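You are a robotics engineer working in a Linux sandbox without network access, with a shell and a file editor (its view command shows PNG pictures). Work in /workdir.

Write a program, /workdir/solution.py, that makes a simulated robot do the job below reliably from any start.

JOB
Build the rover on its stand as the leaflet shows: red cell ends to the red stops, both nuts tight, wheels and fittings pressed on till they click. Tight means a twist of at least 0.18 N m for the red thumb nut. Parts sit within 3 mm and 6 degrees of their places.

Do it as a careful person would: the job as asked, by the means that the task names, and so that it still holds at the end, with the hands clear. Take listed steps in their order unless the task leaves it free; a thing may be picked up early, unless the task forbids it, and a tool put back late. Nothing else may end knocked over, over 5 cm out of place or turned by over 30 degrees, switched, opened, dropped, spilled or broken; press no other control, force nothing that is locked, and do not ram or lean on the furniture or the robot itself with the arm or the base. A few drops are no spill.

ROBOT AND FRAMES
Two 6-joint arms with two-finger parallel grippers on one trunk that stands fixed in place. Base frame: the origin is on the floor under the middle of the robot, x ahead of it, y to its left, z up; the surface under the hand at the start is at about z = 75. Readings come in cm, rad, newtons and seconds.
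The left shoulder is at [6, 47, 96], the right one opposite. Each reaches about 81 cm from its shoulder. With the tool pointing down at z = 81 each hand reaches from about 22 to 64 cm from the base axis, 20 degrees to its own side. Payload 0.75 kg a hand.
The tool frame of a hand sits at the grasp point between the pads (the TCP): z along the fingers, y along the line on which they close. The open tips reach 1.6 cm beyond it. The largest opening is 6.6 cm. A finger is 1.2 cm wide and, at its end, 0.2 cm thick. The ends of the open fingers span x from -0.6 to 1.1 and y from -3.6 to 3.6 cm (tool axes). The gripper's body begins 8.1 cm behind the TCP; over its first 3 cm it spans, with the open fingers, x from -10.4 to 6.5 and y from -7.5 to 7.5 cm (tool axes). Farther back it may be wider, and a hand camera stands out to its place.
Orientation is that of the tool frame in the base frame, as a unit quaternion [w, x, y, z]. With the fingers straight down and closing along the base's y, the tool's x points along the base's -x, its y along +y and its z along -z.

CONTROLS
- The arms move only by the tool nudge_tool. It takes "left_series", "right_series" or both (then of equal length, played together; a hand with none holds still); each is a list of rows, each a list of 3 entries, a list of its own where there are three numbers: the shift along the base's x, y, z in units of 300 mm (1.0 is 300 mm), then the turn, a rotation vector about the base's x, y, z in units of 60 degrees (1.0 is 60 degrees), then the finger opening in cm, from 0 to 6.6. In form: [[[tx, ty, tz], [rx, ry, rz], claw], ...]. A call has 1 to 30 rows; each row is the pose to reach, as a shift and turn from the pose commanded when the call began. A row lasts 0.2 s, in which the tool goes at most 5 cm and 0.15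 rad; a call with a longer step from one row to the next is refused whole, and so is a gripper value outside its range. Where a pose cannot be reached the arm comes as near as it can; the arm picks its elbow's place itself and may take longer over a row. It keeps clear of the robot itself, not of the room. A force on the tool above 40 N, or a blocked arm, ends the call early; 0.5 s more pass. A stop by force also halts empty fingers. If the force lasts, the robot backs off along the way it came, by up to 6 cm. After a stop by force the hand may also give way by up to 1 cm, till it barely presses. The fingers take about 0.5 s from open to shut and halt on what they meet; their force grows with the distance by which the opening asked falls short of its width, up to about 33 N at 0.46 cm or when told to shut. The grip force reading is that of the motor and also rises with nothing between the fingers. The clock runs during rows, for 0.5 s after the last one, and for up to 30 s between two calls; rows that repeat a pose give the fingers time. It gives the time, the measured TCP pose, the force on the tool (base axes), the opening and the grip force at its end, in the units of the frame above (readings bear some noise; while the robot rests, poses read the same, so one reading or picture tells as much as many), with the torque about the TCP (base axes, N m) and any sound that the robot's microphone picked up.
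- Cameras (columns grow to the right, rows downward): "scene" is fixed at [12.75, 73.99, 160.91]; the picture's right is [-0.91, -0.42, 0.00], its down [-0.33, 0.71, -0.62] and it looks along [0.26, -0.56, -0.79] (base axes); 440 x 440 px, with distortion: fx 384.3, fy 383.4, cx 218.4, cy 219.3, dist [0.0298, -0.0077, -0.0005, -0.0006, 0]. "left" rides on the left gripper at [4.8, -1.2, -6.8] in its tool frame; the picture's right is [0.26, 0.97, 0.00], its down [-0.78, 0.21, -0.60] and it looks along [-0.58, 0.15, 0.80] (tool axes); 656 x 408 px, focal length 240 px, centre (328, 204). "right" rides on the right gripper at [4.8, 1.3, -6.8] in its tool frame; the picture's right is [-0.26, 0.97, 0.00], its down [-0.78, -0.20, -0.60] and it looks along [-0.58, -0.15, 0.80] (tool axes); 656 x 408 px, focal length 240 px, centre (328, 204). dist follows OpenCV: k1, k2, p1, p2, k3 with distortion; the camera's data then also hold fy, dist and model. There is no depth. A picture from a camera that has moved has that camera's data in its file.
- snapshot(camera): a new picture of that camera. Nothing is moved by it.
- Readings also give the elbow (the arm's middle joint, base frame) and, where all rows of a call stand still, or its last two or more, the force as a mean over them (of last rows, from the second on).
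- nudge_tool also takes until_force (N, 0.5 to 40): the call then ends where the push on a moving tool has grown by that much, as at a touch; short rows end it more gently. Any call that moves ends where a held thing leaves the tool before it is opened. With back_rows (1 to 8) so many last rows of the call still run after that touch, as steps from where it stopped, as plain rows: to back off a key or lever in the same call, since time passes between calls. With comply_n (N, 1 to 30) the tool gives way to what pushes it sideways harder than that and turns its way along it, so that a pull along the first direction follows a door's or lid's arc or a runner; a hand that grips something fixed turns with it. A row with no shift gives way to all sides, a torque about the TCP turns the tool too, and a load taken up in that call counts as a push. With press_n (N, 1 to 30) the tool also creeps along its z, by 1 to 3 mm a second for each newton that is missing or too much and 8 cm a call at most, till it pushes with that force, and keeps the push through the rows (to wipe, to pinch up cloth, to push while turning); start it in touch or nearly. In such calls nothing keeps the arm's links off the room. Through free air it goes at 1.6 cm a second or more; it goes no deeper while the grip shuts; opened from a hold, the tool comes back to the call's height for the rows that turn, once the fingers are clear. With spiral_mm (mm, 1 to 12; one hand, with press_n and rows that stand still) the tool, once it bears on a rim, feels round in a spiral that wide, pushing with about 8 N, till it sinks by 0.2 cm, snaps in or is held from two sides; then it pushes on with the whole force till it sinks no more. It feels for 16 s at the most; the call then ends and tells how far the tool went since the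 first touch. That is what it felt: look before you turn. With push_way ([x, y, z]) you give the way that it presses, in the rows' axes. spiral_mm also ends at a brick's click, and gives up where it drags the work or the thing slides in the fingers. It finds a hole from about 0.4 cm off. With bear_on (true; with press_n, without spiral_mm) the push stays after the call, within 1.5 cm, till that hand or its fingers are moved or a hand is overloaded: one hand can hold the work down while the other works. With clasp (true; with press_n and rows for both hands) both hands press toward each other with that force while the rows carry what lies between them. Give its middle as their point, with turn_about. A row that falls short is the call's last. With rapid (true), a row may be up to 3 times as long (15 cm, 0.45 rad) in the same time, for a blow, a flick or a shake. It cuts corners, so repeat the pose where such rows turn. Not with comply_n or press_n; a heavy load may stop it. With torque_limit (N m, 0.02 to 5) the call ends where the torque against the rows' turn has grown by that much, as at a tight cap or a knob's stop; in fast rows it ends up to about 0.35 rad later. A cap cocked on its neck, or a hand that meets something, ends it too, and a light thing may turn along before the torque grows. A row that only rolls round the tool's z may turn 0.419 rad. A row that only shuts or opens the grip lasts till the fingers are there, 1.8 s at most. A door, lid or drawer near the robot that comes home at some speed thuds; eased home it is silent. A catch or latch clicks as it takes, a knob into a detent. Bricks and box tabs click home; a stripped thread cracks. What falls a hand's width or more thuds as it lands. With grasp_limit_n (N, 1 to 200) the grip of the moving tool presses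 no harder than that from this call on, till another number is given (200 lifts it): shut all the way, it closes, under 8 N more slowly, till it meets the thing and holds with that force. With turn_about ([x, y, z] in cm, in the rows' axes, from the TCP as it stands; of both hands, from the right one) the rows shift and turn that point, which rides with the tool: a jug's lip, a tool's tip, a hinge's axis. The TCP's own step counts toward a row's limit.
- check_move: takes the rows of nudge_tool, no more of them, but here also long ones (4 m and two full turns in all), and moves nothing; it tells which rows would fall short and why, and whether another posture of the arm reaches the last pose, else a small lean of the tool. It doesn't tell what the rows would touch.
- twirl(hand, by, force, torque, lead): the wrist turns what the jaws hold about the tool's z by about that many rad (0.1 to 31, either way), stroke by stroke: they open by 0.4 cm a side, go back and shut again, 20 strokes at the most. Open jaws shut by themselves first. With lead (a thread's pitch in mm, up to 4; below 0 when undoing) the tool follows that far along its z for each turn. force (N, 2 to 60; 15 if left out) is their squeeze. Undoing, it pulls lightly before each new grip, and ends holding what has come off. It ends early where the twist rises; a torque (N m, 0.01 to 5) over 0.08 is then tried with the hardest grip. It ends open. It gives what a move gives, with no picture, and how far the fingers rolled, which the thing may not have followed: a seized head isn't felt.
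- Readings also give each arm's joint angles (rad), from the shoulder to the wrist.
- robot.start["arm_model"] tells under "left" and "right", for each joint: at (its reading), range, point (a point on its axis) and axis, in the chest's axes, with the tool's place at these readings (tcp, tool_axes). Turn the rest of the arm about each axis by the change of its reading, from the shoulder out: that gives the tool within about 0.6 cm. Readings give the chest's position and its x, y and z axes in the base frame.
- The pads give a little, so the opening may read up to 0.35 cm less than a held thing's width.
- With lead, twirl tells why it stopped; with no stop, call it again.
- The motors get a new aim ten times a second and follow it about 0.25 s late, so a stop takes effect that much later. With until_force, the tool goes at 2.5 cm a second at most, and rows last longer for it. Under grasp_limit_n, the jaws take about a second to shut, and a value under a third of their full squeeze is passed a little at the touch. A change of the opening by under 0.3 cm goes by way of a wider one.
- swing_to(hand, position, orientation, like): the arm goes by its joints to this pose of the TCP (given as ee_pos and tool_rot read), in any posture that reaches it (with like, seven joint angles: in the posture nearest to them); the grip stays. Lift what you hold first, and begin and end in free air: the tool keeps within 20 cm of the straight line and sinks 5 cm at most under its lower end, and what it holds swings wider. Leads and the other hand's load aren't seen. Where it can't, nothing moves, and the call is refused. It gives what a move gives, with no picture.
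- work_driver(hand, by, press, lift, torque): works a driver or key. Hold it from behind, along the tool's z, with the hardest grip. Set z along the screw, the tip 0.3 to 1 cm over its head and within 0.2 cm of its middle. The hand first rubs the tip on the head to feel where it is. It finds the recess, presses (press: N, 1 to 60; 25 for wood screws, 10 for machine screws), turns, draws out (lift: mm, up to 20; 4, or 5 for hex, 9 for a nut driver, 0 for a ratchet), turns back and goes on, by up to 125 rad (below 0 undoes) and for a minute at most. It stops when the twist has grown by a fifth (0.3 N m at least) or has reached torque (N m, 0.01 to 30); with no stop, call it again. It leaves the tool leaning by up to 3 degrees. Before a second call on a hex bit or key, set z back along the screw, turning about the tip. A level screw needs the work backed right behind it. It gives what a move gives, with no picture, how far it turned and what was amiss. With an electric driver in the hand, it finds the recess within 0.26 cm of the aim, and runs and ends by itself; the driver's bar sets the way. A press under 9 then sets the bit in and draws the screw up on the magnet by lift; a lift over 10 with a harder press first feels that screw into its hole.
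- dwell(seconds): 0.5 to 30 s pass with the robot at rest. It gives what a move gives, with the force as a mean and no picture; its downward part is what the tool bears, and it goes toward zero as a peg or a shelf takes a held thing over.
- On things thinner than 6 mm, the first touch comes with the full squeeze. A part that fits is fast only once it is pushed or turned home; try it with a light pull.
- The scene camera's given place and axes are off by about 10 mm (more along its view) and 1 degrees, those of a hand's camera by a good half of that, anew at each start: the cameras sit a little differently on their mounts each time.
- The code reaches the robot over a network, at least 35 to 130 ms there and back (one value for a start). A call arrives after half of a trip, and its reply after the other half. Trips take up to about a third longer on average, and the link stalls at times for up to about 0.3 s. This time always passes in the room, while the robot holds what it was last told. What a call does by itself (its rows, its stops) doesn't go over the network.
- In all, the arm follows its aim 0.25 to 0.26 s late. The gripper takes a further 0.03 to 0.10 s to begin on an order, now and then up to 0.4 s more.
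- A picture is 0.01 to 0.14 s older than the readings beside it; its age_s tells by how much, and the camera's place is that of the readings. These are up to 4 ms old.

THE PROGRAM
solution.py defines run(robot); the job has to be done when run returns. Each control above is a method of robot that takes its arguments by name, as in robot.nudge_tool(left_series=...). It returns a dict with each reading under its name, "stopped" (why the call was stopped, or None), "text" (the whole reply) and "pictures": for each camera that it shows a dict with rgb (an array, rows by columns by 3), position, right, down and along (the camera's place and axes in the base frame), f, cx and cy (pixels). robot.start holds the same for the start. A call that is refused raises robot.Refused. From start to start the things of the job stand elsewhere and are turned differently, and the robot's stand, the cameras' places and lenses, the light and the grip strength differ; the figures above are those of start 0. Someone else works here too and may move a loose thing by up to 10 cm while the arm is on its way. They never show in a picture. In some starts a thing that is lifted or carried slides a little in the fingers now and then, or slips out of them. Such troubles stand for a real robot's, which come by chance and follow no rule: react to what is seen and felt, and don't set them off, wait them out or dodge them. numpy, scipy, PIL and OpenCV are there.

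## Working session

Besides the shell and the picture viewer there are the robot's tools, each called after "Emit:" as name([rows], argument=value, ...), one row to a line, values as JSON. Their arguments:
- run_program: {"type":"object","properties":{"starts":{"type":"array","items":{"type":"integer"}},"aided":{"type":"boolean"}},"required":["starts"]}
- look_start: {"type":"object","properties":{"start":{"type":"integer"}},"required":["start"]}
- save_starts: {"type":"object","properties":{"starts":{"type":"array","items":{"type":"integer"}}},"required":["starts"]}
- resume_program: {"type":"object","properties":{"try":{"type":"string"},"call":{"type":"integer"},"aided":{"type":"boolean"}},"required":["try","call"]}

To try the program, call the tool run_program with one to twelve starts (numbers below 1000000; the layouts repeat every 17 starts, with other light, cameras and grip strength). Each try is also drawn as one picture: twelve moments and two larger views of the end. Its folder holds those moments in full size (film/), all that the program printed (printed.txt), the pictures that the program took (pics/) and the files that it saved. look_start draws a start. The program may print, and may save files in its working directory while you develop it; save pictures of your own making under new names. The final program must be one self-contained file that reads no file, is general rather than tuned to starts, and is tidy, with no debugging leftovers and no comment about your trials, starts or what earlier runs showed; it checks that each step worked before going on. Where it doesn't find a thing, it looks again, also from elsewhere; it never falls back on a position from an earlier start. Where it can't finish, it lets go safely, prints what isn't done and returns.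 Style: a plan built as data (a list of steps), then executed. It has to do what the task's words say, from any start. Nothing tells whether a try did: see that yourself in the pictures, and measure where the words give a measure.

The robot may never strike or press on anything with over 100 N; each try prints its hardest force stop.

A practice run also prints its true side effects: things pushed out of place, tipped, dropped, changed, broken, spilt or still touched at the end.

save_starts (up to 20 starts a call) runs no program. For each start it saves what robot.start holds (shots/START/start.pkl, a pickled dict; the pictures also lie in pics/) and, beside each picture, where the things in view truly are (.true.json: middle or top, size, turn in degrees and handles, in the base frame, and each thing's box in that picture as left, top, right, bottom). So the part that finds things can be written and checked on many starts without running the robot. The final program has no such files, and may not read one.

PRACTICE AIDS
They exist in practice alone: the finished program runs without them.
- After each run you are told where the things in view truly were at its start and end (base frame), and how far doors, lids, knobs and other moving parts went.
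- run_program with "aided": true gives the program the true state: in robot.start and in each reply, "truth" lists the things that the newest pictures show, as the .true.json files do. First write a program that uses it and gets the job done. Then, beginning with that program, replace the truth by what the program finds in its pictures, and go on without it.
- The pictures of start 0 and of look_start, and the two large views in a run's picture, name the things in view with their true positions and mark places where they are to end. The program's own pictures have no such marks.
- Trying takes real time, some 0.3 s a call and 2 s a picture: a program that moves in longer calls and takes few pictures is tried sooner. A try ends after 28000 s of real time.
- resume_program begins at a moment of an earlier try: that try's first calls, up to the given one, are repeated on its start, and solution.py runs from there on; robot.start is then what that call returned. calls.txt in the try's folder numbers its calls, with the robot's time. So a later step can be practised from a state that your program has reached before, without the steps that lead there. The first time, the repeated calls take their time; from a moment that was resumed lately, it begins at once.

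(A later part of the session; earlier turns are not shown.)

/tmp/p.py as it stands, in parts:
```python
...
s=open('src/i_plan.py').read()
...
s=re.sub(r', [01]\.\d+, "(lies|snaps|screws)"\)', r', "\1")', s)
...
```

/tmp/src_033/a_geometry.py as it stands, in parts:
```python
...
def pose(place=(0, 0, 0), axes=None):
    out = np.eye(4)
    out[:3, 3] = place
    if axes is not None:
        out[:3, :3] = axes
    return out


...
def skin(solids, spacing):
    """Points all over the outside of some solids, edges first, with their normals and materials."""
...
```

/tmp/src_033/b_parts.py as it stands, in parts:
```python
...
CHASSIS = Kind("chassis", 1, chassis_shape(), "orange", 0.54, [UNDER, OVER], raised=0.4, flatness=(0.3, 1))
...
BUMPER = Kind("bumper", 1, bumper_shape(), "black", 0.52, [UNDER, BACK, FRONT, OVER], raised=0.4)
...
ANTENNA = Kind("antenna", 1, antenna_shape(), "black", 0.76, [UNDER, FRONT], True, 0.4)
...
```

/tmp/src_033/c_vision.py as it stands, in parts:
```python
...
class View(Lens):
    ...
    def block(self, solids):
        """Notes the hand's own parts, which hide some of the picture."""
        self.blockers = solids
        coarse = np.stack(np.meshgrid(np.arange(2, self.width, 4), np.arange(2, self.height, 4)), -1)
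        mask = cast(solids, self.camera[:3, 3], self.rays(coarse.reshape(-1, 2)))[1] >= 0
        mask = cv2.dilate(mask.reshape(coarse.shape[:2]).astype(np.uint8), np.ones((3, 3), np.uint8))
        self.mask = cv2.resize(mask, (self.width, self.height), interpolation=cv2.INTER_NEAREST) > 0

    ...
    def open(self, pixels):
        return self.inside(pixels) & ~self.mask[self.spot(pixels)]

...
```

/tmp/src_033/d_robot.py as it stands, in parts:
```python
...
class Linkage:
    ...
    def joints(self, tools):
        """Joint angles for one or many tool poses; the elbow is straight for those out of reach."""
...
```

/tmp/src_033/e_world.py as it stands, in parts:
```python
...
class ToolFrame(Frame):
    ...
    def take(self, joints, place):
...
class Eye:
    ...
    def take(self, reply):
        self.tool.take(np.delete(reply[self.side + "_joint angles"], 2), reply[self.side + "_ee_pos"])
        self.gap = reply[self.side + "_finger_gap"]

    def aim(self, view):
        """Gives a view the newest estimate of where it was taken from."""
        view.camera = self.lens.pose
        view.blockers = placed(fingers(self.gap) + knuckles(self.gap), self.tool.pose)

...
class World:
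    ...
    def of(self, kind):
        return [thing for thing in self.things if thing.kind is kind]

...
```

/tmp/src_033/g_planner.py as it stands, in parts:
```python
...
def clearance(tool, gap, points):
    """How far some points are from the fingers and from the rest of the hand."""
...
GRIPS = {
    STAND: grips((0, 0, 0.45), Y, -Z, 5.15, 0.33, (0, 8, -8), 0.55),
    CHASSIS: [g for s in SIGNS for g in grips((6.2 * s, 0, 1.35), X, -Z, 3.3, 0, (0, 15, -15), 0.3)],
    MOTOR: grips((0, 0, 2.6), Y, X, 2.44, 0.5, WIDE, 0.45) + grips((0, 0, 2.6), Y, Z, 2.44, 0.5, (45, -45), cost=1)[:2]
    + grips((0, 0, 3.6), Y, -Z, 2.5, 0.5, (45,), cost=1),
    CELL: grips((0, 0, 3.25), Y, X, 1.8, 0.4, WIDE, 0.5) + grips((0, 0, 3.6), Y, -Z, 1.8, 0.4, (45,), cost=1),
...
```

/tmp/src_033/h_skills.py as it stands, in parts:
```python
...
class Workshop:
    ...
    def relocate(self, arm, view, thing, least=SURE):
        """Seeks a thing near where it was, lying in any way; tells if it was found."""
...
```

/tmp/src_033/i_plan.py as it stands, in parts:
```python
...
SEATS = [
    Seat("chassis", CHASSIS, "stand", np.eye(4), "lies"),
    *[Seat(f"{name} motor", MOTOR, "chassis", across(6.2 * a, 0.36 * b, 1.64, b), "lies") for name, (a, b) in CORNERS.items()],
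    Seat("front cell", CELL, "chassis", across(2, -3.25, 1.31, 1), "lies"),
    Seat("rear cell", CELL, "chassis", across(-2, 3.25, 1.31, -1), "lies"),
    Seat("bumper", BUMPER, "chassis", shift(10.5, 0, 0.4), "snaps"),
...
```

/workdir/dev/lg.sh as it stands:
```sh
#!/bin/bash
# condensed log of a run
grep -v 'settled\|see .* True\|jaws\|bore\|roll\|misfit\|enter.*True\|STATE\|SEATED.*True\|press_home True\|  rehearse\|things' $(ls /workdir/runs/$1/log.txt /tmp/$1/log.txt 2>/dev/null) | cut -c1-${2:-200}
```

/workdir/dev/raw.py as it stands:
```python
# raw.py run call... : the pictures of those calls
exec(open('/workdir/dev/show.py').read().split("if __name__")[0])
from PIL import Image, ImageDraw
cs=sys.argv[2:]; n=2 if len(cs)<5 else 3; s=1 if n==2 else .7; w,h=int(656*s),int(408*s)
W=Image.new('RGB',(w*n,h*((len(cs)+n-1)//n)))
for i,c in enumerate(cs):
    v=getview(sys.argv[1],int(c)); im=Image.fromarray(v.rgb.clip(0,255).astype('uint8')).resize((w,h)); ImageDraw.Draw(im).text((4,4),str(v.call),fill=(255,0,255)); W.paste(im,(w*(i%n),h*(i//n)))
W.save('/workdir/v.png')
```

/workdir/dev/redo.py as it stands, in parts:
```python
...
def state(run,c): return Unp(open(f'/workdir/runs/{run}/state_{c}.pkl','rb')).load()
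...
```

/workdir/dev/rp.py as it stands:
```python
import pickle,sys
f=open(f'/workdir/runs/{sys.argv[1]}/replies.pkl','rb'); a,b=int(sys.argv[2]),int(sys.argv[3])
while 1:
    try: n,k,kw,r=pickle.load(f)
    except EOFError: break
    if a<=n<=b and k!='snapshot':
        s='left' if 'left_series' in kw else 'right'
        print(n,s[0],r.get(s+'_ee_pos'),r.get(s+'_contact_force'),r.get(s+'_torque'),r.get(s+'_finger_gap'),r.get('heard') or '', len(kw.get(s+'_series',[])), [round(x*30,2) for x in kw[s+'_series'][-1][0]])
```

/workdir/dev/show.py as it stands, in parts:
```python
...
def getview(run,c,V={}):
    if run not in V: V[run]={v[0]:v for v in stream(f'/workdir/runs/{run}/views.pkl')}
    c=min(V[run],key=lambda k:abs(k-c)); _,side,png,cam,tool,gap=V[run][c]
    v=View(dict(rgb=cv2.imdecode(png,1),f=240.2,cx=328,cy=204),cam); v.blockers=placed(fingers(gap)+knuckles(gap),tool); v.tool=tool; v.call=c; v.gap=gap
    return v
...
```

View /workdir/v.png

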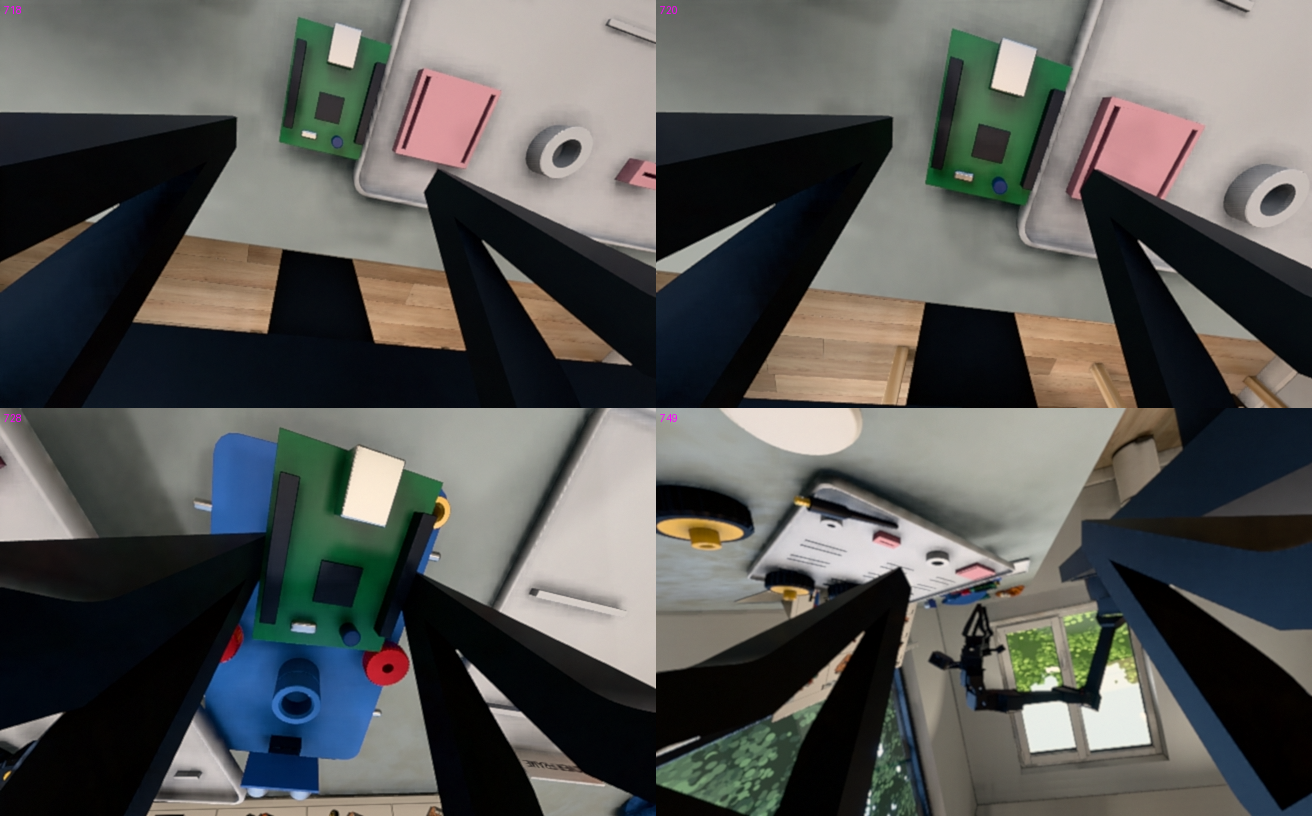

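```bash
cd /workdir && dev/lg.sh 033_start45 170 | head -30; python dev/rp.py 033_start45 30 40 | cut -c1-200; echo; dev/lg.sh 033_start41 170 | tail -32 | head -22
```

```text
[24 61s] burden 5.8 [45.99 40.13] 94
[24 61s] burden 0.7 [45.99 40.13] -86
[26 94s] route chassis [46.42 72.08 77.53] left grip 1 lean 0 relay None
[35 106s]    ! nudge_tool stopped in row 12 (left hand): the held thing left the tool; the commanded pose is now the measured one ['stopped in row 12 (left hand): the hel
[35 106s] TROUBLE fit the chassis the left arm stopped: stopped in row 12 (left hand): the held thing left the tool; the commanded pose is now the measured one go < trave
[36 107s] TROUBLE regroup the chassis slipped out check_grip < regroup
[44 115s]   see deck False q0.09 sh0.89 n288 d [0. 0. 0.] [0. 0. 0.]
[44 115s]   see nut False q0.28 sh0.89 n57 d [0. 0. 0.] [0. 0. 0.]
[44 115s] Traceback (most recent call last):
  File "solution.py", line 2565, in run
    if not carry_out(b, step): print('FAILED', step[0]); break
           ~~~~~~~~~^^^^^^^^^
  File "solution.py", line 2459, in carry_out
    if attempt(builder, *step):
       ~~~~~~~^^^^^^^^^^^^^^^^
  File "solution.py", line 2554, in attempt
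    action(builder, *arguments); return True
    ~~~~~~^^^^^^^^^^^^^^^^^^^^^
  File "solution.py", line 2368, in mount
    arm = self.bring(seat, thing)
  File "solution.py", line 2353, in bring
    arm = self.holder(thing) or self.fetch(thing, np.where(offers, onward, costs))
                                ~~~~~~~~~~^^^^^^^^^^^^^^^^^^^^^^^^^^^^^^^^^^^^^^^^
  File "solution.py", line 1974, in fetch
    self.recover(thing)
    ~~~~~~~~~~~~^^^^^^^
  File "solution.py", line 1704, in recover
    if not thing.lost and self.world.observe(arm, view, thing, least - 0.06) or self.relocate(arm, view, thing, least):
                                                                                ~~~~~~~~~~~~~^^^^^^^^^^^^^^^^^^^^^^^^^
  File "solution.py", line 2493, in new
31 l [42.02, 71.63, 80.28] [-0.1, 0.8, 1.6] [-0.01, 0.03, -0.02] 3.89  4 [0.2, -0.23, -3.91]
32 l [41.95, 71.63, 78.31] [-0.2, -0.2, 0.5] [0.03, 0.0, 0.05] 3.89  4 [0.01, 0.02, -1.96]
33 l [41.96, 71.62, 78.29] [1.4, 1.8, 3.6] [-0.08, 0.27, 0.06] 3.27  1 [0.0, 0.0, 0.0]
34 l [41.74, 71.46, 81.4] [-0.5, 1.2, -3.5] [-0.02, 0.08, 0.03] 3.27  4 [0.45, 0.49, 4.73]
35 l [39.29, 44.24, 88.25] [-2.5, 1.7, 0.2] [-0.15, 0.0, 0.03] 0.04  19 [-14.5, -39.23, 2.18]
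36 l [39.4, 44.33, 88.23] [-3.5, -0.2, -0.1] [0.0, -0.05, 0.02] 0.04  1 [0.0, 0.0, 0.0]
37 l [39.48, 44.35, 88.2] [-2.5, -0.4, -0.7] [0.0, -0.03, 0.06] 0.04  1 [0.11, 0.09, -0.02]
38 l [39.49, 44.36, 88.19] [-1.3, -0.2, 0.9] [-0.02, 0.01, 0.04] 3.91  1 [0.0, 0.0, 0.0]
39 l [39.67, 44.32, 91.99] [0.3, -0.2, -1.4] [0.01, -0.03, 0.02] 3.91  4 [0.15, -0.01, 4.48]
40 r [30.91, -9.34, 95.64] [-1.4, -2.5, -0.7] [0.02, 0.01, 0.05] 6.6  1 [0.26, 0.05, -0.29]

[745 1159s]   see lidar False q0.00 sh1.00 n125 d [0. 0. 0.] [0. 0. 0.]
[748 1167s]   see lidar False q0.02 sh1.00 n109 d [0. 0. 0.] [0. 0. 0.]
[748 1167s] Traceback (most recent call last):
  File "solution.py", line 2565, in run
    if not carry_out(b, step): print('FAILED', step[0]); break
           ~~~~~~~~~^^^^^^^^^
  File "solution.py", line 2459, in carry_out
    if attempt(builder, *step):
       ~~~~~~~^^^^^^^^^^^^^^^^
  File "solution.py", line 2554, in attempt
    action(builder, *arguments); return True
    ~~~~~~^^^^^^^^^^^^^^^^^^^^^
  File "solution.py", line 2368, in mount
    arm = self.bring(seat, thing)
  File "solution.py", line 2353, in bring
    arm = self.holder(thing) or self.fetch(thing, np.where(offers, onward, costs))
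                                ~~~~~~~~~~^^^^^^^^^^^^^^^^^^^^^^^^^^^^^^^^^^^^^^^^
  File "solution.py", line 1977, in fetch
    if self.take(thing, arm, grip, tool):
       ~~~~~~~~~^^^^^^^^^^^^^^^^^^^^^^^^
  File "solution.py", line 1797, in take
    self.recover(thing)
```

```bash
cd /workdir && grep -n "TROUBLE" runs/033_start{41,44,60,63,56,42}/log.txt | cut -c1-260; awk -F'[][ ]' '$2>=430 && $2<=481' runs/033_start63/log.txt | grep -v "see .* True" | cut -c1-150
```

```text
runs/033_start41/log.txt:476:[447 687s] TROUBLE tighten the left nut the left arm stopped: stopped in row 2 (left hand): the held thing left the tool; the commanded pose is now the measured one roll < screw
runs/033_start44/log.txt:401:[365 475s] TROUBLE tighten the left nut a pose is out of reach postures < roll < screw
runs/033_start60/log.txt:519:[550 797s] TROUBLE fit the bumper the bumper doesn't go in insert < mount
runs/033_start60/log.txt:649:[668 946s] TROUBLE fit the bumper the bumper doesn't go in insert < mount
runs/033_start60/log.txt:1208:[1229 1848s] TROUBLE fit the front right wheel the left arm stopped: stopped in row 1 (left hand): the held thing left the tool; the commanded pose is now the measured one go < travel < approach < bring < mount
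runs/033_start60/log.txt:1209:[1230 1849s] TROUBLE regroup the wheel slipped out check_grip < regroup
runs/033_start63/log.txt:473:[481 640s] TROUBLE fit the bumper the bumper doesn't go in insert < mount
runs/033_start63/log.txt:609:[599 781s] TROUBLE fit the bumper the bumper doesn't go in insert < mount
runs/033_start63/log.txt:789:[749 980s] TROUBLE fit the bumper the bumper doesn't go in insert < mount
runs/033_start63/log.txt:957:[892 1165s] TROUBLE fit the bumper the bumper doesn't go in insert < mount
runs/033_start63/log.txt:1114:[1027 1338s] TROUBLE fit the bumper the bumper doesn't go in insert < mount
[431 581s]   settled [-0.03  0.08  0.06] [ 0.3  0.2 -0. ] F [ 1.5 -0.8  1.4]
[431 581s]   misfit 1.29 0.08 0.3 off seat [ 0.04 -0.06  1.29] [-0.2 -0.3  0. ]
[432 582s]   bore [-0.03  0.08 -0.29] [0.2 0.3 0.2] F [-3.   3.1  0.7] gap 3.08
[433 582s]   misfit 1.09 0.06 0.4 off seat [-0.06 -0.03  1.1 ] [-0.1 -0.3 -0.1]
[434 583s]   bore [-0.03  0.03 -0.28] [0.  0.2 0. ] F [-5.4  2.5  0.7] gap 3.08
[435 583s]   misfit 0.91 0.07 1.8 off seat [-0.03 -0.    0.89] [-0.   1.8  0. ]
[436 585s]   bore [-0.03 -0.01 -0.09] [0.1 0.3 0.1] F [ 6.3 -3.8 -2.3] gap 3.08
[437 585s]   misfit 0.50 0.06 0.8 off seat [-0.04  0.01  0.5 ] [ 0.2  0.8 -0.1]
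[438 586s]   bore [-0.14  0.06 -0.14] [0.1 0.5 0.2] F [-0.4 -0.7  6.8] gap 3.09
[439 586s]   misfit 0.20 0.06 0.7 off seat [ 0.05 -0.03  0.21] [ 0.4 -0.6  0. ]
[440 587s]   bore [-0.11  0.08 -0.3 ] [ 0.   0.2 -0.1] F [-4.5  2.9  1.5] gap 3.08
[441 588s]   bore [-0.17  0.09 -0.38] [0.1 0.7 0.1] F [-2.4 -0.1  8.1] gap 3.09
[442 590s]   bore [-0.14  0.09 -0.52] [0.2 0.3 0.2] F [-3.7  2.2  6.7] gap 3.08
[443 591s]   bore [-0.15  0.09 -0.65] [0.2 0.4 0.1] F [-2.6  2.2  5.9] gap 3.08
[444 592s]   bore [-0.15  0.09 -0.76] [0.2 0.4 0.1] F [-6.6  3.2  7.2] gap 3.08
[445 594s]   bore [-0.17  0.12 -0.87] [0.1 0.5 0.1] F [-7.8  4.4  7.7] gap 3.08
[446 595s]   bore [-0.19  0.14 -0.97] [0.3 0.8 0.2] F [-4.7  2.1 12.3] gap 3.08
[447 597s]   bore [-0.19  0.14 -1.09] [0.3 0.8 0.2] F [-6.9  4.4 10.3] gap 3.08
[448 599s]   bore [-0.2   0.14 -1.21] [0.2 0.8 0.2] F [-8.5  4.8 10.6] gap 3.08
[449 600s]   bore [-0.21  0.15 -1.32] [0.2 1.  0.1] F [-10.2   5.9  11.9] gap 3.08
[450 602s]   bore [-0.22  0.15 -1.43] [0.  1.  0.1] F [-10.9   6.   12.1] gap 3.08
[451 604s]   bore [-0.25  0.16 -1.52] [0.3 0.9 0.2] F [-13.6   7.8  14.6] gap 3.08
[452 606s]   bore [-0.27  0.16 -1.61] [-0.   0.9  0.1] F [-13.4   8.4  14.6] gap 3.08
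[452 606s] press_home False
[452 606s] enter False
[452 606s]   misfit 0.07 0.34 0.9 off seat [ 0.31 -0.06  0.08] [ 0.3 -0.9 -0.1]
[460 613s]   settled [0.04 0.05 0.13] [-0.  -0.1  0.2] F [ 1.7 -2.3 -1.2]
[460 613s]   misfit 1.22 0.06 0.2 off seat [-0.02 -0.06  1.21] [-0.   0.1 -0.2]
[461 614s]   bore [-0.05  0.03 -0.2 ] [0.2 0.4 0. ] F [ 0.8 -0.9  1.1] gap 3.08
[462 614s]   misfit 0.93 0.06 2.2 off seat [-0.01 -0.01  0.91] [-0.1  2.2 -0.2]
[463 616s]   bore [-0.11 -0.04 -0.2 ] [0.4 0.3 0. ] F [ 5.5 -3.3 -1.4] gap 3.08
[464 616s]   misfit 0.65 0.10 0.4 off seat [-0.04  0.09  0.65] [0.1 0.4 0.1]
[465 617s]   bore [-0.1  -0.05 -0.16] [-0.1  0.1 -0.1] F [0.6 0.4 2. ] gap 3.08
[466 617s]   misfit 0.34 0.08 0.5 off seat [-0.03  0.07  0.34] [ 0.4 -0.3  0.1]
[467 618s]   bore [-0.13 -0.02 -0.41] [ 0.3  0.4 -0.2] F [-2.8  1.3  1.8] gap 3.08
[468 620s]   bore [-0.13  0.02 -0.52] [ 0.3  0.4 -0.1] F [-1.8  2.1  2.2] gap 3.08
[469 621s]   bore [-0.14  0.07 -0.61] [ 0.2  0.6 -0.1] F [-2.3  3.   5.8] gap 3.09
[470 622s]   bore [-0.16  0.07 -0.72] [0.1 0.7 0.2] F [-6.6  2.2  6.6] gap 3.08
[471 624s]   bore [-0.16  0.08 -0.83] [0.1 0.7 0.2] F [-7.2  2.9  6.7] gap 3.08
[472 625s]   bore [-0.17  0.09 -0.95] [0.2 0.6 0. ] F [-8.2  3.4  9. ] gap 3.08
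[473 627s]   bore [-0.18  0.1  -1.05] [0.2 0.7 0.1] F [-6.6  3.4 10.2] gap 3.08
[474 628s]   bore [-0.18  0.11 -1.15] [0.2 1.  0.2] F [-7.5  3.3 10.9] gap 3.09
[475 630s]   bore [-0.19  0.11 -1.27] [0.3 1.2 0.2] F [-7.9  3.7 10.2] gap 3.09
[476 632s]   bore [-0.2   0.13 -1.38] [0.3 1.2 0.2] F [-10.2   5.7  11.4] gap 3.09
[477 634s]   bore [-0.21  0.14 -1.49] [0.3 1.1 0.3] F [-13.3   6.4  12.2] gap 3.08
[478 636s]   bore [-0.25  0.14 -1.56] [0.3 1.  0.2] F [-18.7   9.2  17.1] gap 3.09
[479 638s]   bore [-0.27  0.16 -1.65] [0.3 1.1 0.2] F [-13.6   6.8  14.5] gap 3.09
[479 638s] press_home False
[479 638s] enter False
[479 638s]   misfit 0.11 0.35 1.1 off seat [ 0.31 -0.06  0.12] [ 0.1 -1.1 -0.2]
[481 640s] TROUBLE fit the bumper the bumper doesn't go in insert < mount
```

```bash
cd /workdir && grep "route bumper\|heard\|press_home" runs/033_start63/log.txt | cut -c1-150 | head -40; grep "route bumper" runs/03[123]*/log.txt | cut -c1-150 | grep -v start63;  awk -F'[][ ]' '$2>=1027' runs/033_start63/log.txt | grep -v "see .* True" | grep -B22 -m1 "heard" | cut -c1-150
```

```text
[342 462s] route bumper [32.97 51.87 76.64] left grip 1 lean 2 relay [48.  51.  75.2]
[356 490s] route bumper [48.11 51.28 76.57] left grip 8 lean 30 relay None
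[399 546s] press_home False
[424 575s] press_home False
[452 606s] press_home False
[479 638s] press_home False
[514 678s] press_home False
[544 715s] press_home False
[571 749s] press_home False
[597 779s] press_home False
[610 801s] route bumper [48.22 51.2  76.64] left grip 8 lean 28 relay None
[650 856s] press_home False
[687 902s] press_home False
[712 934s] press_home False
[747 978s] press_home False
[760 999s] route bumper [48.3  51.14 76.69] left grip 8 lean 29 relay None
[801 1055s] press_home False
[834 1096s] press_home False
[868 1136s] press_home False
[890 1163s] press_home False
[903 1183s] route bumper [48.39 50.82 76.68] left grip 8 lean 29 relay None
[943 1240s] press_home False
[969 1270s] press_home False
[998 1304s] press_home False
[1025 1336s] press_home False
[1038 1358s] route bumper [48.41 50.79 76.67] left grip 8 lean 29 relay None
[1072 1399s]    ! nudge_tool None ['heard: snap']
[1074 1402s] press_home True
[1428 2017s]    ! nudge_tool None ['heard: snap']
[1430 2020s] press_home True
[1458 2059s]    ! nudge_tool None ['heard: snap']
[1460 2061s] press_home True
[1508 2132s]    ! nudge_tool None ['heard: snap']
[1510 2135s] press_home True
runs/031_start38/log.txt:[371 497s] route bumper [37.35 57.1  76.65] left grip 1 lean 2 relay None
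runs/031_start40/log.txt:[538 662s] route bumper [45.07 62.3  76.44] left grip 4 lean 14 relay None
runs/031_start47/log.txt:[304 393s] route bumper [31.45 64.9  76.62] left grip 1 lean 5 relay None
runs/031_start51/log.txt:[436 552s] route bumper [32.74 56.21 76.36] left grip 5 lean 13 relay None
runs/032_start52/log.txt:[330 439s] route bumper [48.27 79.18 76.51] left grip 5 lean 15 relay None
runs/032_start52/log.txt:[470 607s] route bumper [48.31 79.43 76.21] left grip 0 lean 3 relay [49.  69.  75.2]
runs/032_start52/log.txt:[486 635s] route bumper [49.11 69.38 76.64] left grip 8 lean 30 relay None
runs/032_start52/log.txt:[511 676s] route bumper [49.13 69.41 76.69] left grip 8 lean 29 relay None
runs/032_start52/log.txt:[537 720s] route bumper [49.14 69.31 76.65] left grip 8 lean 30 relay None
runs/032_start52/log.txt:[566 766s] route bumper [49.25 69.18 76.71] left grip 8 lean 29 relay None
runs/032_start54/log.txt:[348 491s] route bumper [33.31 51.43 76.64] left grip 1 lean 3 relay None
runs/032_start54/log.txt:[384 541s] route bumper [33.43 51.43 76.65] left grip 5 lean 14 relay None
runs/032_start54/log.txt:[489 647s] route bumper [33.45 51.36 76.63] left grip 1 lean 2 relay None
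runs/032_start57/log.txt:[393 536s] route bumper [44.74 62.16 76.51] left grip 4 lean 13 relay None
runs/032_start64/log.txt:[261 380s] route bumper [31.41 64.78 76.71] left grip 0 lean 1 relay None
runs/033_start36/log.txt:[329 460s] route bumper [31.52 54.03 76.71] left grip 4 lean 12 relay None
runs/033_start41/log.txt:[258 367s] route bumper [35.37 58.31 76.74] left grip 0 lean 0 relay None
runs/033_start42/log.txt:[236 339s] route bumper [31.36 63.84 76.84] left grip 1 lean 2 relay None
runs/033_start44/log.txt:[273 355s] route bumper [26.98 63.27 76.34] left grip 0 lean 3 relay None
runs/033_start56/log.txt:[354 465s] route bumper [32.19 58.68 76.23] left grip 5 lean 12 relay None
runs/033_start60/log.txt:[422 623s] route bumper [30.89 41.4  76.28] left grip 0 lean 3 relay [48.  51.  75.2]
runs/033_start60/log.txt:[437 652s] route bumper [48.08 51.38 76.58] left grip 8 lean 30 relay None
runs/033_start60/log.txt:[680 966s] route bumper [48.12 51.42 76.62] left grip 5 lean 13 relay None
[1027 1338s] TROUBLE fit the bumper the bumper doesn't go in insert < mount
[1032 1347s]   settled [-0.11 -0.09  0.07] [0.4 0.3 0.2] F [1.1 0.6 0.6]
[1033 1349s]   bore [-0.08 -0.17 -0.23] [-0.2 -0.2 -0. ] F [-4.3  0.4  5.6] gap 3.08
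[1034 1350s]   jaws left (4.36,) gap 4.37
[1038 1358s] route bumper [48.41 50.79 76.67] left grip 8 lean 29 relay None
[1045 1369s]   settled [-0.09 -0.07  0.09] [ 0.2  0.3 -0.1] F [ 2.8  0.  -1.7]
[1047 1371s]   settled [ 0.01 -0.01  0.02] [-0.  -0.1 -0.1] F [-3.   0.6  0.4]
[1048 1372s]   jaws left (0,) gap 3.07
[1059 1386s]   settled [-0.04 -0.03  0.14] [-0.1  0.1  0. ] F [ 6.3 -3.7 -1.5]
[1059 1386s]   misfit 1.21 0.05 0.2 off seat [0.03 0.03 1.21] [ 0.2 -0.1 -0. ]
[1060 1388s]   bore [-0.01 -0.01 -0.14] [-0.1  0.3  0.2] F [ 2.3 -1.4  1.5] gap 3.07
[1061 1388s]   misfit 0.88 0.11 1.5 off seat [-0.08  0.01  0.87] [ 0.1  1.5 -0.1]
[1062 1389s]   bore [-0.04 -0.05 -0.04] [-0.1  0.2 -0.1] F [ 4.4 -1.7 -2.1] gap 3.07
[1063 1389s]   misfit 0.46 0.09 0.3 off seat [-0.07  0.05  0.45] [ 0.1  0.3 -0.1]
[1064 1390s]   bore [-0.05 -0.06 -0.36] [-0.1  0.1 -0.1] F [0.5 0.5 0.7] gap 3.07
[1065 1390s]   misfit 0.36 0.09 0.6 off seat [-0.05  0.06  0.36] [0.2 0.6 0. ]
[1066 1392s]   bore [-0.08  0.   -0.22] [-0.  -0.1 -0. ] F [-0.7  0.3  3.6] gap 3.07
[1067 1393s]   bore [-0.1   0.03 -0.33] [0.1 0.1 0. ] F [-0.8  1.2  6.5] gap 3.07
[1068 1394s]   bore [-0.1   0.02 -0.45] [0. 0. 0.] F [-1.8  2.3  6.6] gap 3.07
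[1069 1395s]   bore [-0.12  0.03 -0.55] [0.1 0.2 0. ] F [-1.6  1.4  8. ] gap 3.07
[1070 1396s]   bore [-0.12  0.03 -0.68] [ 0.   0.2 -0.1] F [-3.   3.1  8.3] gap 3.07
[1071 1398s]   bore [-0.15  0.04 -0.78] [ 0.2  0.8 -0.1] F [-2.9  2.1 10.9] gap 3.07
[1072 1399s]    ! nudge_tool None ['heard: snap']
```

```bash
cd /workdir && cat src/d_robot.py | sed -n 45,83p; cat > /tmp/c1.py <<'E'
exec(open('/workdir/dev/redo.py').read())
seat=[s for s in SEATS if s.name=='bumper'][0]
P=skin(CHASSIS.solids,0.05)[0]; P=P[P[:,0]>8]
for k,g in enumerate(GRIPS[BUMPER]):
    tool=seat.where@g.tool
    print(k,'lean %.0f'%np.degrees(np.arccos(-tool[2,2])),'z',tool[:3,2].round(2),'x',tool[:3,0].round(2),'closed',np.round(clearance(tool,3.1,P),2),'fine',np.round(clearance(tool,g.opening,CHASSIS.fine),2))
E
python /tmp/c1.py; python dev/raw.py 033_start63 439 466 1065 1076
```

```text
        c, s, cp, sp = np.cos(swing), np.sin(swing), np.cos(lift + elbow), np.sin(lift + elbow)
        forearm = np.stack([np.stack(row, -1) for row in ((c * cp, s * cp, -sp), (-s, c, 0 * c), (c * sp, s * sp, cp))], -2)
        hand = forearm @ tools[..., :3, :3]
        return np.stack([self.sign * swing, lift - CRANK, elbow + CRANK,
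                         self.sign * np.arctan2(hand[..., 1, 2], hand[..., 0, 2]),
                         np.arccos(np.clip(hand[..., 2, 2], -1, 1)),
                         self.sign * np.arctan2(hand[..., 2, 1], -hand[..., 2, 0])], -1)


def strain(q):
    """How awkward postures are; infinite near a joint's stop, a straight elbow or wrist, or the robot's chest."""
    room = (np.minimum(q - LOWEST, HIGHEST - q) - SPARE).min(-1)
    elbow, wrist = q[..., 2] - CRANK, q[..., 4]
    ahead = np.cos(q[..., 0]) * (norm(UPPER_ARM) * np.sin(q[..., 1] + CRANK) + FOREARM * np.sin(q[..., 1] + q[..., 2]))
    cost = 2 * ramp(elbow, 0.9, 0.3) ** 2 + 2.5 * ramp(wrist, 0.7, 0.13) ** 4 + ramp(room, 0.3, 0) ** 2 + ramp(ahead, 19, 15.5)
    return np.where((room > 0) & (elbow > 0.3) & (wrist > 0.13) & (ahead > 15.5), cost, np.inf)


def finger(side, gap, zs):
    """The piece of a finger between two heights along the tool."""
    corners = []
    for z in zs:
        back = TIP[2] - z
        corners += [(x, side * (gap / 2 + y), z) for x in (-0.22 - 0.359 * back, 0.79 + 0.193 * back)
                    for y in (0.098 * back, 0.1 + 0.456 * back)]
    return Solid(corners, "black")


def fingers(gap, zs=(TIP[2], -4.6)):
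    return [finger(s, gap, zs) for s in SIGNS]


def knuckles(gap):
    return [box((-3.2, 2.5), (s * (gap / 2 + 0.4), s * (gap / 2 + 3.1)), (-8.1, -4.4), "black") for s in SIGNS]


# Crossbar, counterpart of the camera, camera and wrist.
HAND_BODY = [box((-3.2, 3.0), (-7.5, 7.5), (-12, -8.1), "black"), box((-10.4, -3), (-2.4, 2.4), (-13.3, -8.1), "black"),
             box((3, 6.5), (-2.7, 2.7), (-10, -5.4), "black"), box((-4, 4), (-4, 4), (-23, -12), "black")]
0 lean 0 z [ 0.  0. -1.] x [-1.  0.  0.] closed [0.53 2.5 ] fine [0.53 2.5 ]
1 lean 0 z [ 0.  0. -1.] x [1. 0. 0.] closed [0.43 2.5 ] fine [0.43 2.5 ]
2 lean 15 z [-0.26  0.   -0.97] x [-0.97  0.    0.26] closed [0.62 2.5 ] fine [0.62 2.5 ]
3 lean 15 z [-0.26  0.   -0.97] x [ 0.97  0.   -0.26] closed [0.63 2.5 ] fine [0.63 2.5 ]
4 lean 15 z [ 0.26  0.   -0.97] x [-0.97  0.   -0.26] closed [0.3 2.5] fine [0.3 2.5]
5 lean 15 z [ 0.26  0.   -0.97] x [0.97 0.   0.26] closed [0.17 2.5 ] fine [0.17 2.5 ]
6 lean 30 z [-0.5   0.   -0.87] x [-0.87  0.    0.5 ] closed [0.58 2.5 ] fine [0.61 2.5 ]
7 lean 30 z [-0.5   0.   -0.87] x [ 0.87  0.   -0.5 ] closed [0.65 2.5 ] fine [0.66 2.5 ]
8 lean 30 z [ 0.5   0.   -0.87] x [-0.87  0.   -0.5 ] closed [0.01 2.5 ] fine [0.01 2.01]
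9 lean 30 z [ 0.5   0.   -0.87] x [0.87 0.   0.5 ] closed [-0.14  2.5 ] fine [-0.14  2.5 ]
10 lean 42 z [-0.67  0.   -0.74] x [-0.74  0.    0.67] closed [0.6 2.5] fine [0.63 2.5 ]
11 lean 42 z [-0.67  0.   -0.74] x [ 0.74  0.   -0.67] closed [0.65 2.5 ] fine [0.66 2.5 ]
12 lean 42 z [ 0.67  0.   -0.74] x [-0.74  0.   -0.67] closed [-0.24  2.5 ] fine [-0.23  0.99]
13 lean 42 z [ 0.67  0.   -0.74] x [0.74 0.   0.67] closed [-0.27  2.5 ] fine [-0.23  0.78]
14 lean 52 z [-0.79  0.   -0.62] x [-0.62  0.    0.79] closed [0.65 2.5 ] fine [0.54 2.5 ]
15 lean 52 z [-0.79  0.   -0.62] x [ 0.62  0.   -0.79] closed [0.69 2.5 ] fine [0.54 2.5 ]
16 lean 52 z [ 0.79  0.   -0.62] x [-0.62  0.   -0.79] closed [-0.29  2.5 ] fine [-0.27  0.49]
17 lean 52 z [ 0.79  0.   -0.62] x [0.62 0.   0.79] closed [-0.29  2.5 ] fine [-0.27 -1.12]
```

View /workdir/v.png

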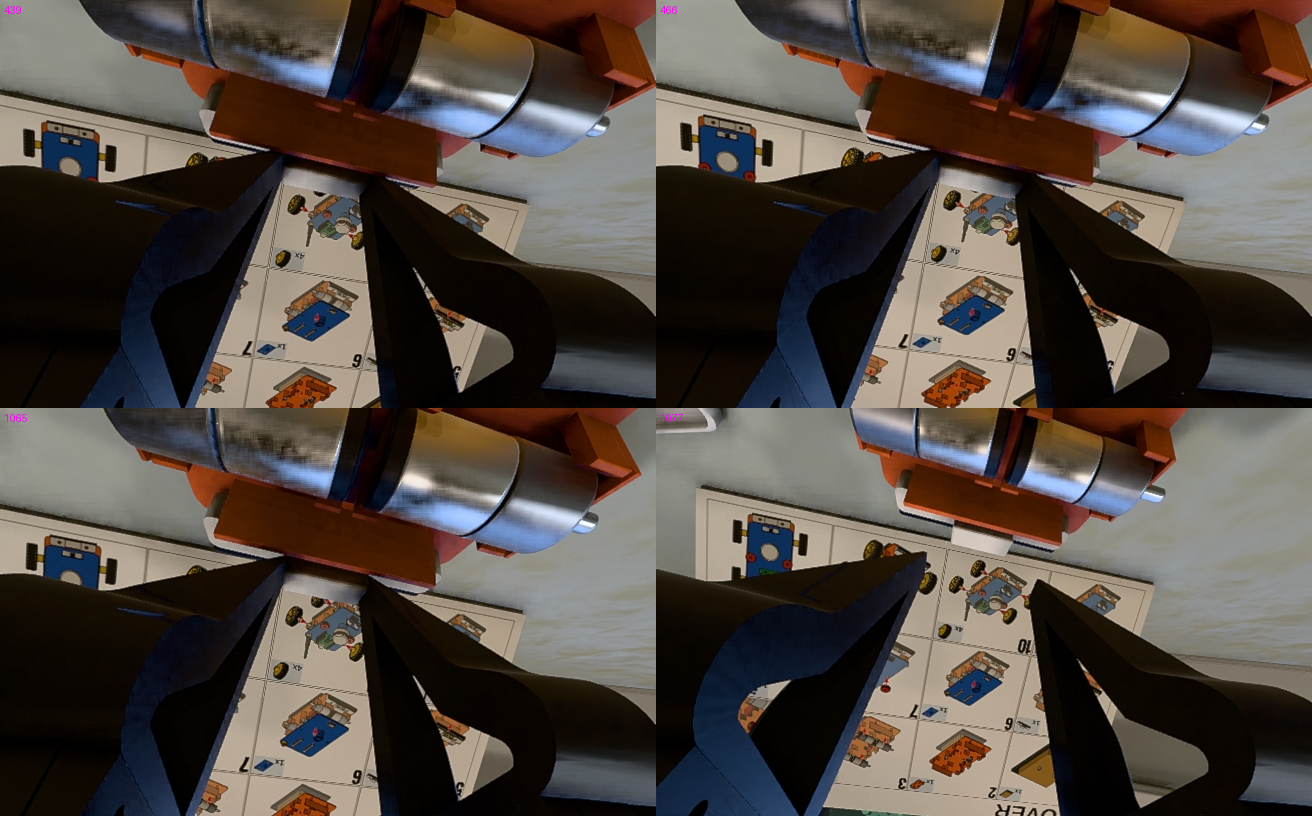

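```bash
cd /workdir && sed -n '/^def scan/,/^def [a-z]/p' src/c_vision.py; cat src/e_zchart.py; cat > /tmp/c2.py <<'E'
exec(open('/workdir/dev/redo.py').read())
import resource,time
b=state('033_start36',747); arm=b.arms['right']
for c in (749,751):
    v=getview('033_start36',c); 
    q=arm.linkage.joints(v.tool)-arm.tool.offsets; arm.tool.take(q,arm.linkage.tool(q)[:3,3]); arm.gap=v.gap; arm.aim(v); v.block(v.blockers)
    t=time.time(); print(b.relocate(arm,v,b.world.of(ANTENNA)[0]), time.time()-t, resource.getrusage(0).ru_maxrss/1e3, b.world.of(ANTENNA)[0].pose.round(2))
E
(ulimit -v 3000000; timeout 200 python /tmp/c2.py 2>&1 | tail -12)
```

```text
def scan(view, kind, rest, wanted, taken, most):
    """Poses at which a picture suggests a thing lying in a given way; wanted places only, and not on taken pixels."""
    lying, eye = kind.rests[rest], view.camera[:3, 3]
    middle, pitch = carry(lying, kind.middle), np.clip(kind.size / 9, 0.35, 0.9)
    cells = np.stack(np.meshgrid(np.arange(*AREA[0], pitch), np.arange(*AREA[1], pitch),
                                 TABLE + kind.raised + middle[2]), -1).reshape(-1, 3)
    cells = cells[view.inside(view.project(cells)) & (np.linalg.norm(cells - eye, axis=1) < 50)
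                  & ((cells - eye) @ view.camera[:3, 2] > 3)]
    nearby = cv2.dilate(view.suits[kind.key] * ~view.mask, np.ones((15, 15)))
    busy = cv2.blur(view.edges[0].max(0) * ~view.mask, (41, 41))
    spots = view.spot(view.project(cells))
    cells = cells[(nearby[spots] > 0.5) & (busy[spots] > (0.08 if kind.size < 5 else 0)) & ~taken[spots] & wanted(cells)]
    if not len(cells):
        return []
    yaws = np.zeros(1) if kind.round and abs(lying[2, 2]) > 0.99 else np.arange(0, 2 * PI, PI / (18 if kind.size > 4.5 else 12))
    cell, yaw = (a.ravel() for a in np.meshgrid(np.arange(len(cells)), yaws))
    back = eye - cells
    slant = np.minimum(np.arccos(unit(back)[:, 2]) // (PI / 12), 5).astype(int)[cell]
    bearing = np.rint((np.arctan2(back[:, 1], back[:, 0])[cell] - yaw) / (PI / 12)).astype(int) % 24
    sides, side = np.unique(slant * 24 + bearing, return_inverse=True)
    shapes, materials = (np.array(a) for a in zip(*(template(kind, rest, k % 24, k // 24) for k in sides.tolist())))
    shapes = shapes - np.float32([middle, 0 * middle, middle])[:, None]
    for count, kept in ((10, 6000), (40, 1500)):
        own = shapes[side, :, :count]
        c, s = np.float32([np.cos(yaw), np.sin(yaw)])[..., None, None]
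        own = np.stack([c * own[..., 0] - s * own[..., 1], s * own[..., 0] + c * own[..., 1], own[..., 2]], -1)
        centres = np.float32(cells[cell, None])
        pixels, colour = view.project(centres + own[:, 0]), view.project(centres + own[:, 2])
        run = view.project(centres + own[:, 0] + 0.1 * own[:, 1]) - pixels
        way = np.rint(np.arctan2(run[..., 1], run[..., 0]) / (PI / 8)).astype(int) % 8
        score = np.where(view.open(pixels), view.edges[(int(kind.size > 5), way, *view.spot(pixels))], 0.4).mean(1)
        suits = np.where(taken[view.spot(colour)], 0.3, view.suit(materials[side, :count], colour))
        score *= np.where(view.open(colour), suits, 0.6).mean(1)
        best = np.argsort(-score)[:kept]
        cell, yaw, side, score = cell[best], yaw[best], side[best], score[best]
    found = []
    while len(found) < most and score.max() > 0.25:
        i = score.argmax()
        found.append(pose(cells[cell[i]]) @ rot_z(yaw[i]) @ pose(-middle) @ lying)
        score[(np.linalg.norm(cells[cell] - cells[cell[i]], axis=1) < 0.5 * kind.size)
              & (np.abs(wrap(2 * (yaw - yaw[i]))) < 1.2)] = 0
    return found


class Chart:
    """The table from above, in cells of 1 cm: where it is bare, and where the leaflet's easel stands."""

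    CELLS = np.stack(np.meshgrid(np.arange(*AREA[0]), np.arange(*AREA[1]), TABLE, indexing="ij"), -1)[:, :, 0]

    def __init__(self):
        self.bare, self.paper = np.zeros(self.CELLS.shape[:2], bool), np.zeros(self.CELLS.shape[:2])
        self.easel = np.zeros((0, 3))

    def cell(self, points):
        at = np.rint(points[..., :2] - self.CELLS[0, 0, :2]).astype(int).clip(0, np.array(self.bare.shape) - 1)
        return at[..., 0], at[..., 1]

    def add(self, view):
        pixels, offsets = view.project(self.CELLS), self.CELLS - view.camera[:3, 3]
        spots, distance = view.spot(pixels), np.linalg.norm(offsets, axis=2)
        seen = view.open(pixels) & (offsets @ view.camera[:3, 2] > 3)
        colours = view.soft[spots]
        pale = (colours.min(2) > 0.75 * colours.max(2)) & (colours.max(2) > 70)
        calm = cv2.blur(view.edges[0].max(0), (5, 5))[spots] < 0.12
        self.bare |= seen & pale & calm & (distance < 42)
        warmth = (colours[..., 0] - colours[..., 1]) / (colours.max(2) + 20)
        self.paper += seen * (ramp(warmth, 0.01, 0.04) * (2 - calm) - pale * calm) * ramp(distance, 70, 30)

    def find_easel(self):
        """Puts points on the sheet whose foot has paper behind it and none before or beside it."""
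        paper, best = np.tanh(self.paper), (-np.inf, None)
        along, across = (a.ravel() for a in np.meshgrid(np.arange(-23.5, 24), np.arange(-3.5, 5)))
        inside = np.where((np.abs(along) < 20.5) & (across > 0), 1, -1)
        feet = self.CELLS[(self.CELLS[..., 0] > 58) & (np.abs(self.CELLS[..., 1] - 20) < 25)]
        for yaw in np.arange(-28, 29, 2) * DEG:
            scores = paper[self.cell(feet[:, None] + carry(rot_z(yaw), np.c_[across, along, 0 * along]))] @ inside
            best = max(best, (scores.max(), pose(feet[scores.argmax()]) @ rot_z(yaw)), key=lambda entry: entry[0])
        self.easel = carry(best[1], [(0.25 * z - 1, y, z) for z in range(32) for y in range(-22, 23)])

    def room(self):
        """For each cell, how far it is to the nearest one that isn't bare."""
        return cv2.distanceTransform(np.pad(self.bare, 1).astype(np.uint8), cv2.DIST_L2, 5)[1:-1, 1:-1]

    def grazing(self, tool, gap):
        """The cost of the hand's body hanging low over rims, holders and other clutter."""
        corners = carry(tool, hand_shape(round(gap, 1))[1][16:])
        return 3 * (ramp(corners[:, 2] - TABLE, 2.6, 1.2) * (self.room()[self.cell(corners)] < 1.5)).max()
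True 0.3714759349822998 247.504 [[  0.03  -0.8   -0.6   51.26]
 [  0.19  -0.58   0.79 -17.39]
 [ -0.98  -0.14   0.13  75.81]
 [  0.     0.     0.     1.  ]]
True 0.3999452590942383 287.756 [[  0.12  -0.88  -0.46  50.23]
 [  0.09  -0.46   0.89 -19.01]
 [ -0.99  -0.15   0.02  76.07]
 [  0.     0.     0.     1.  ]]
```

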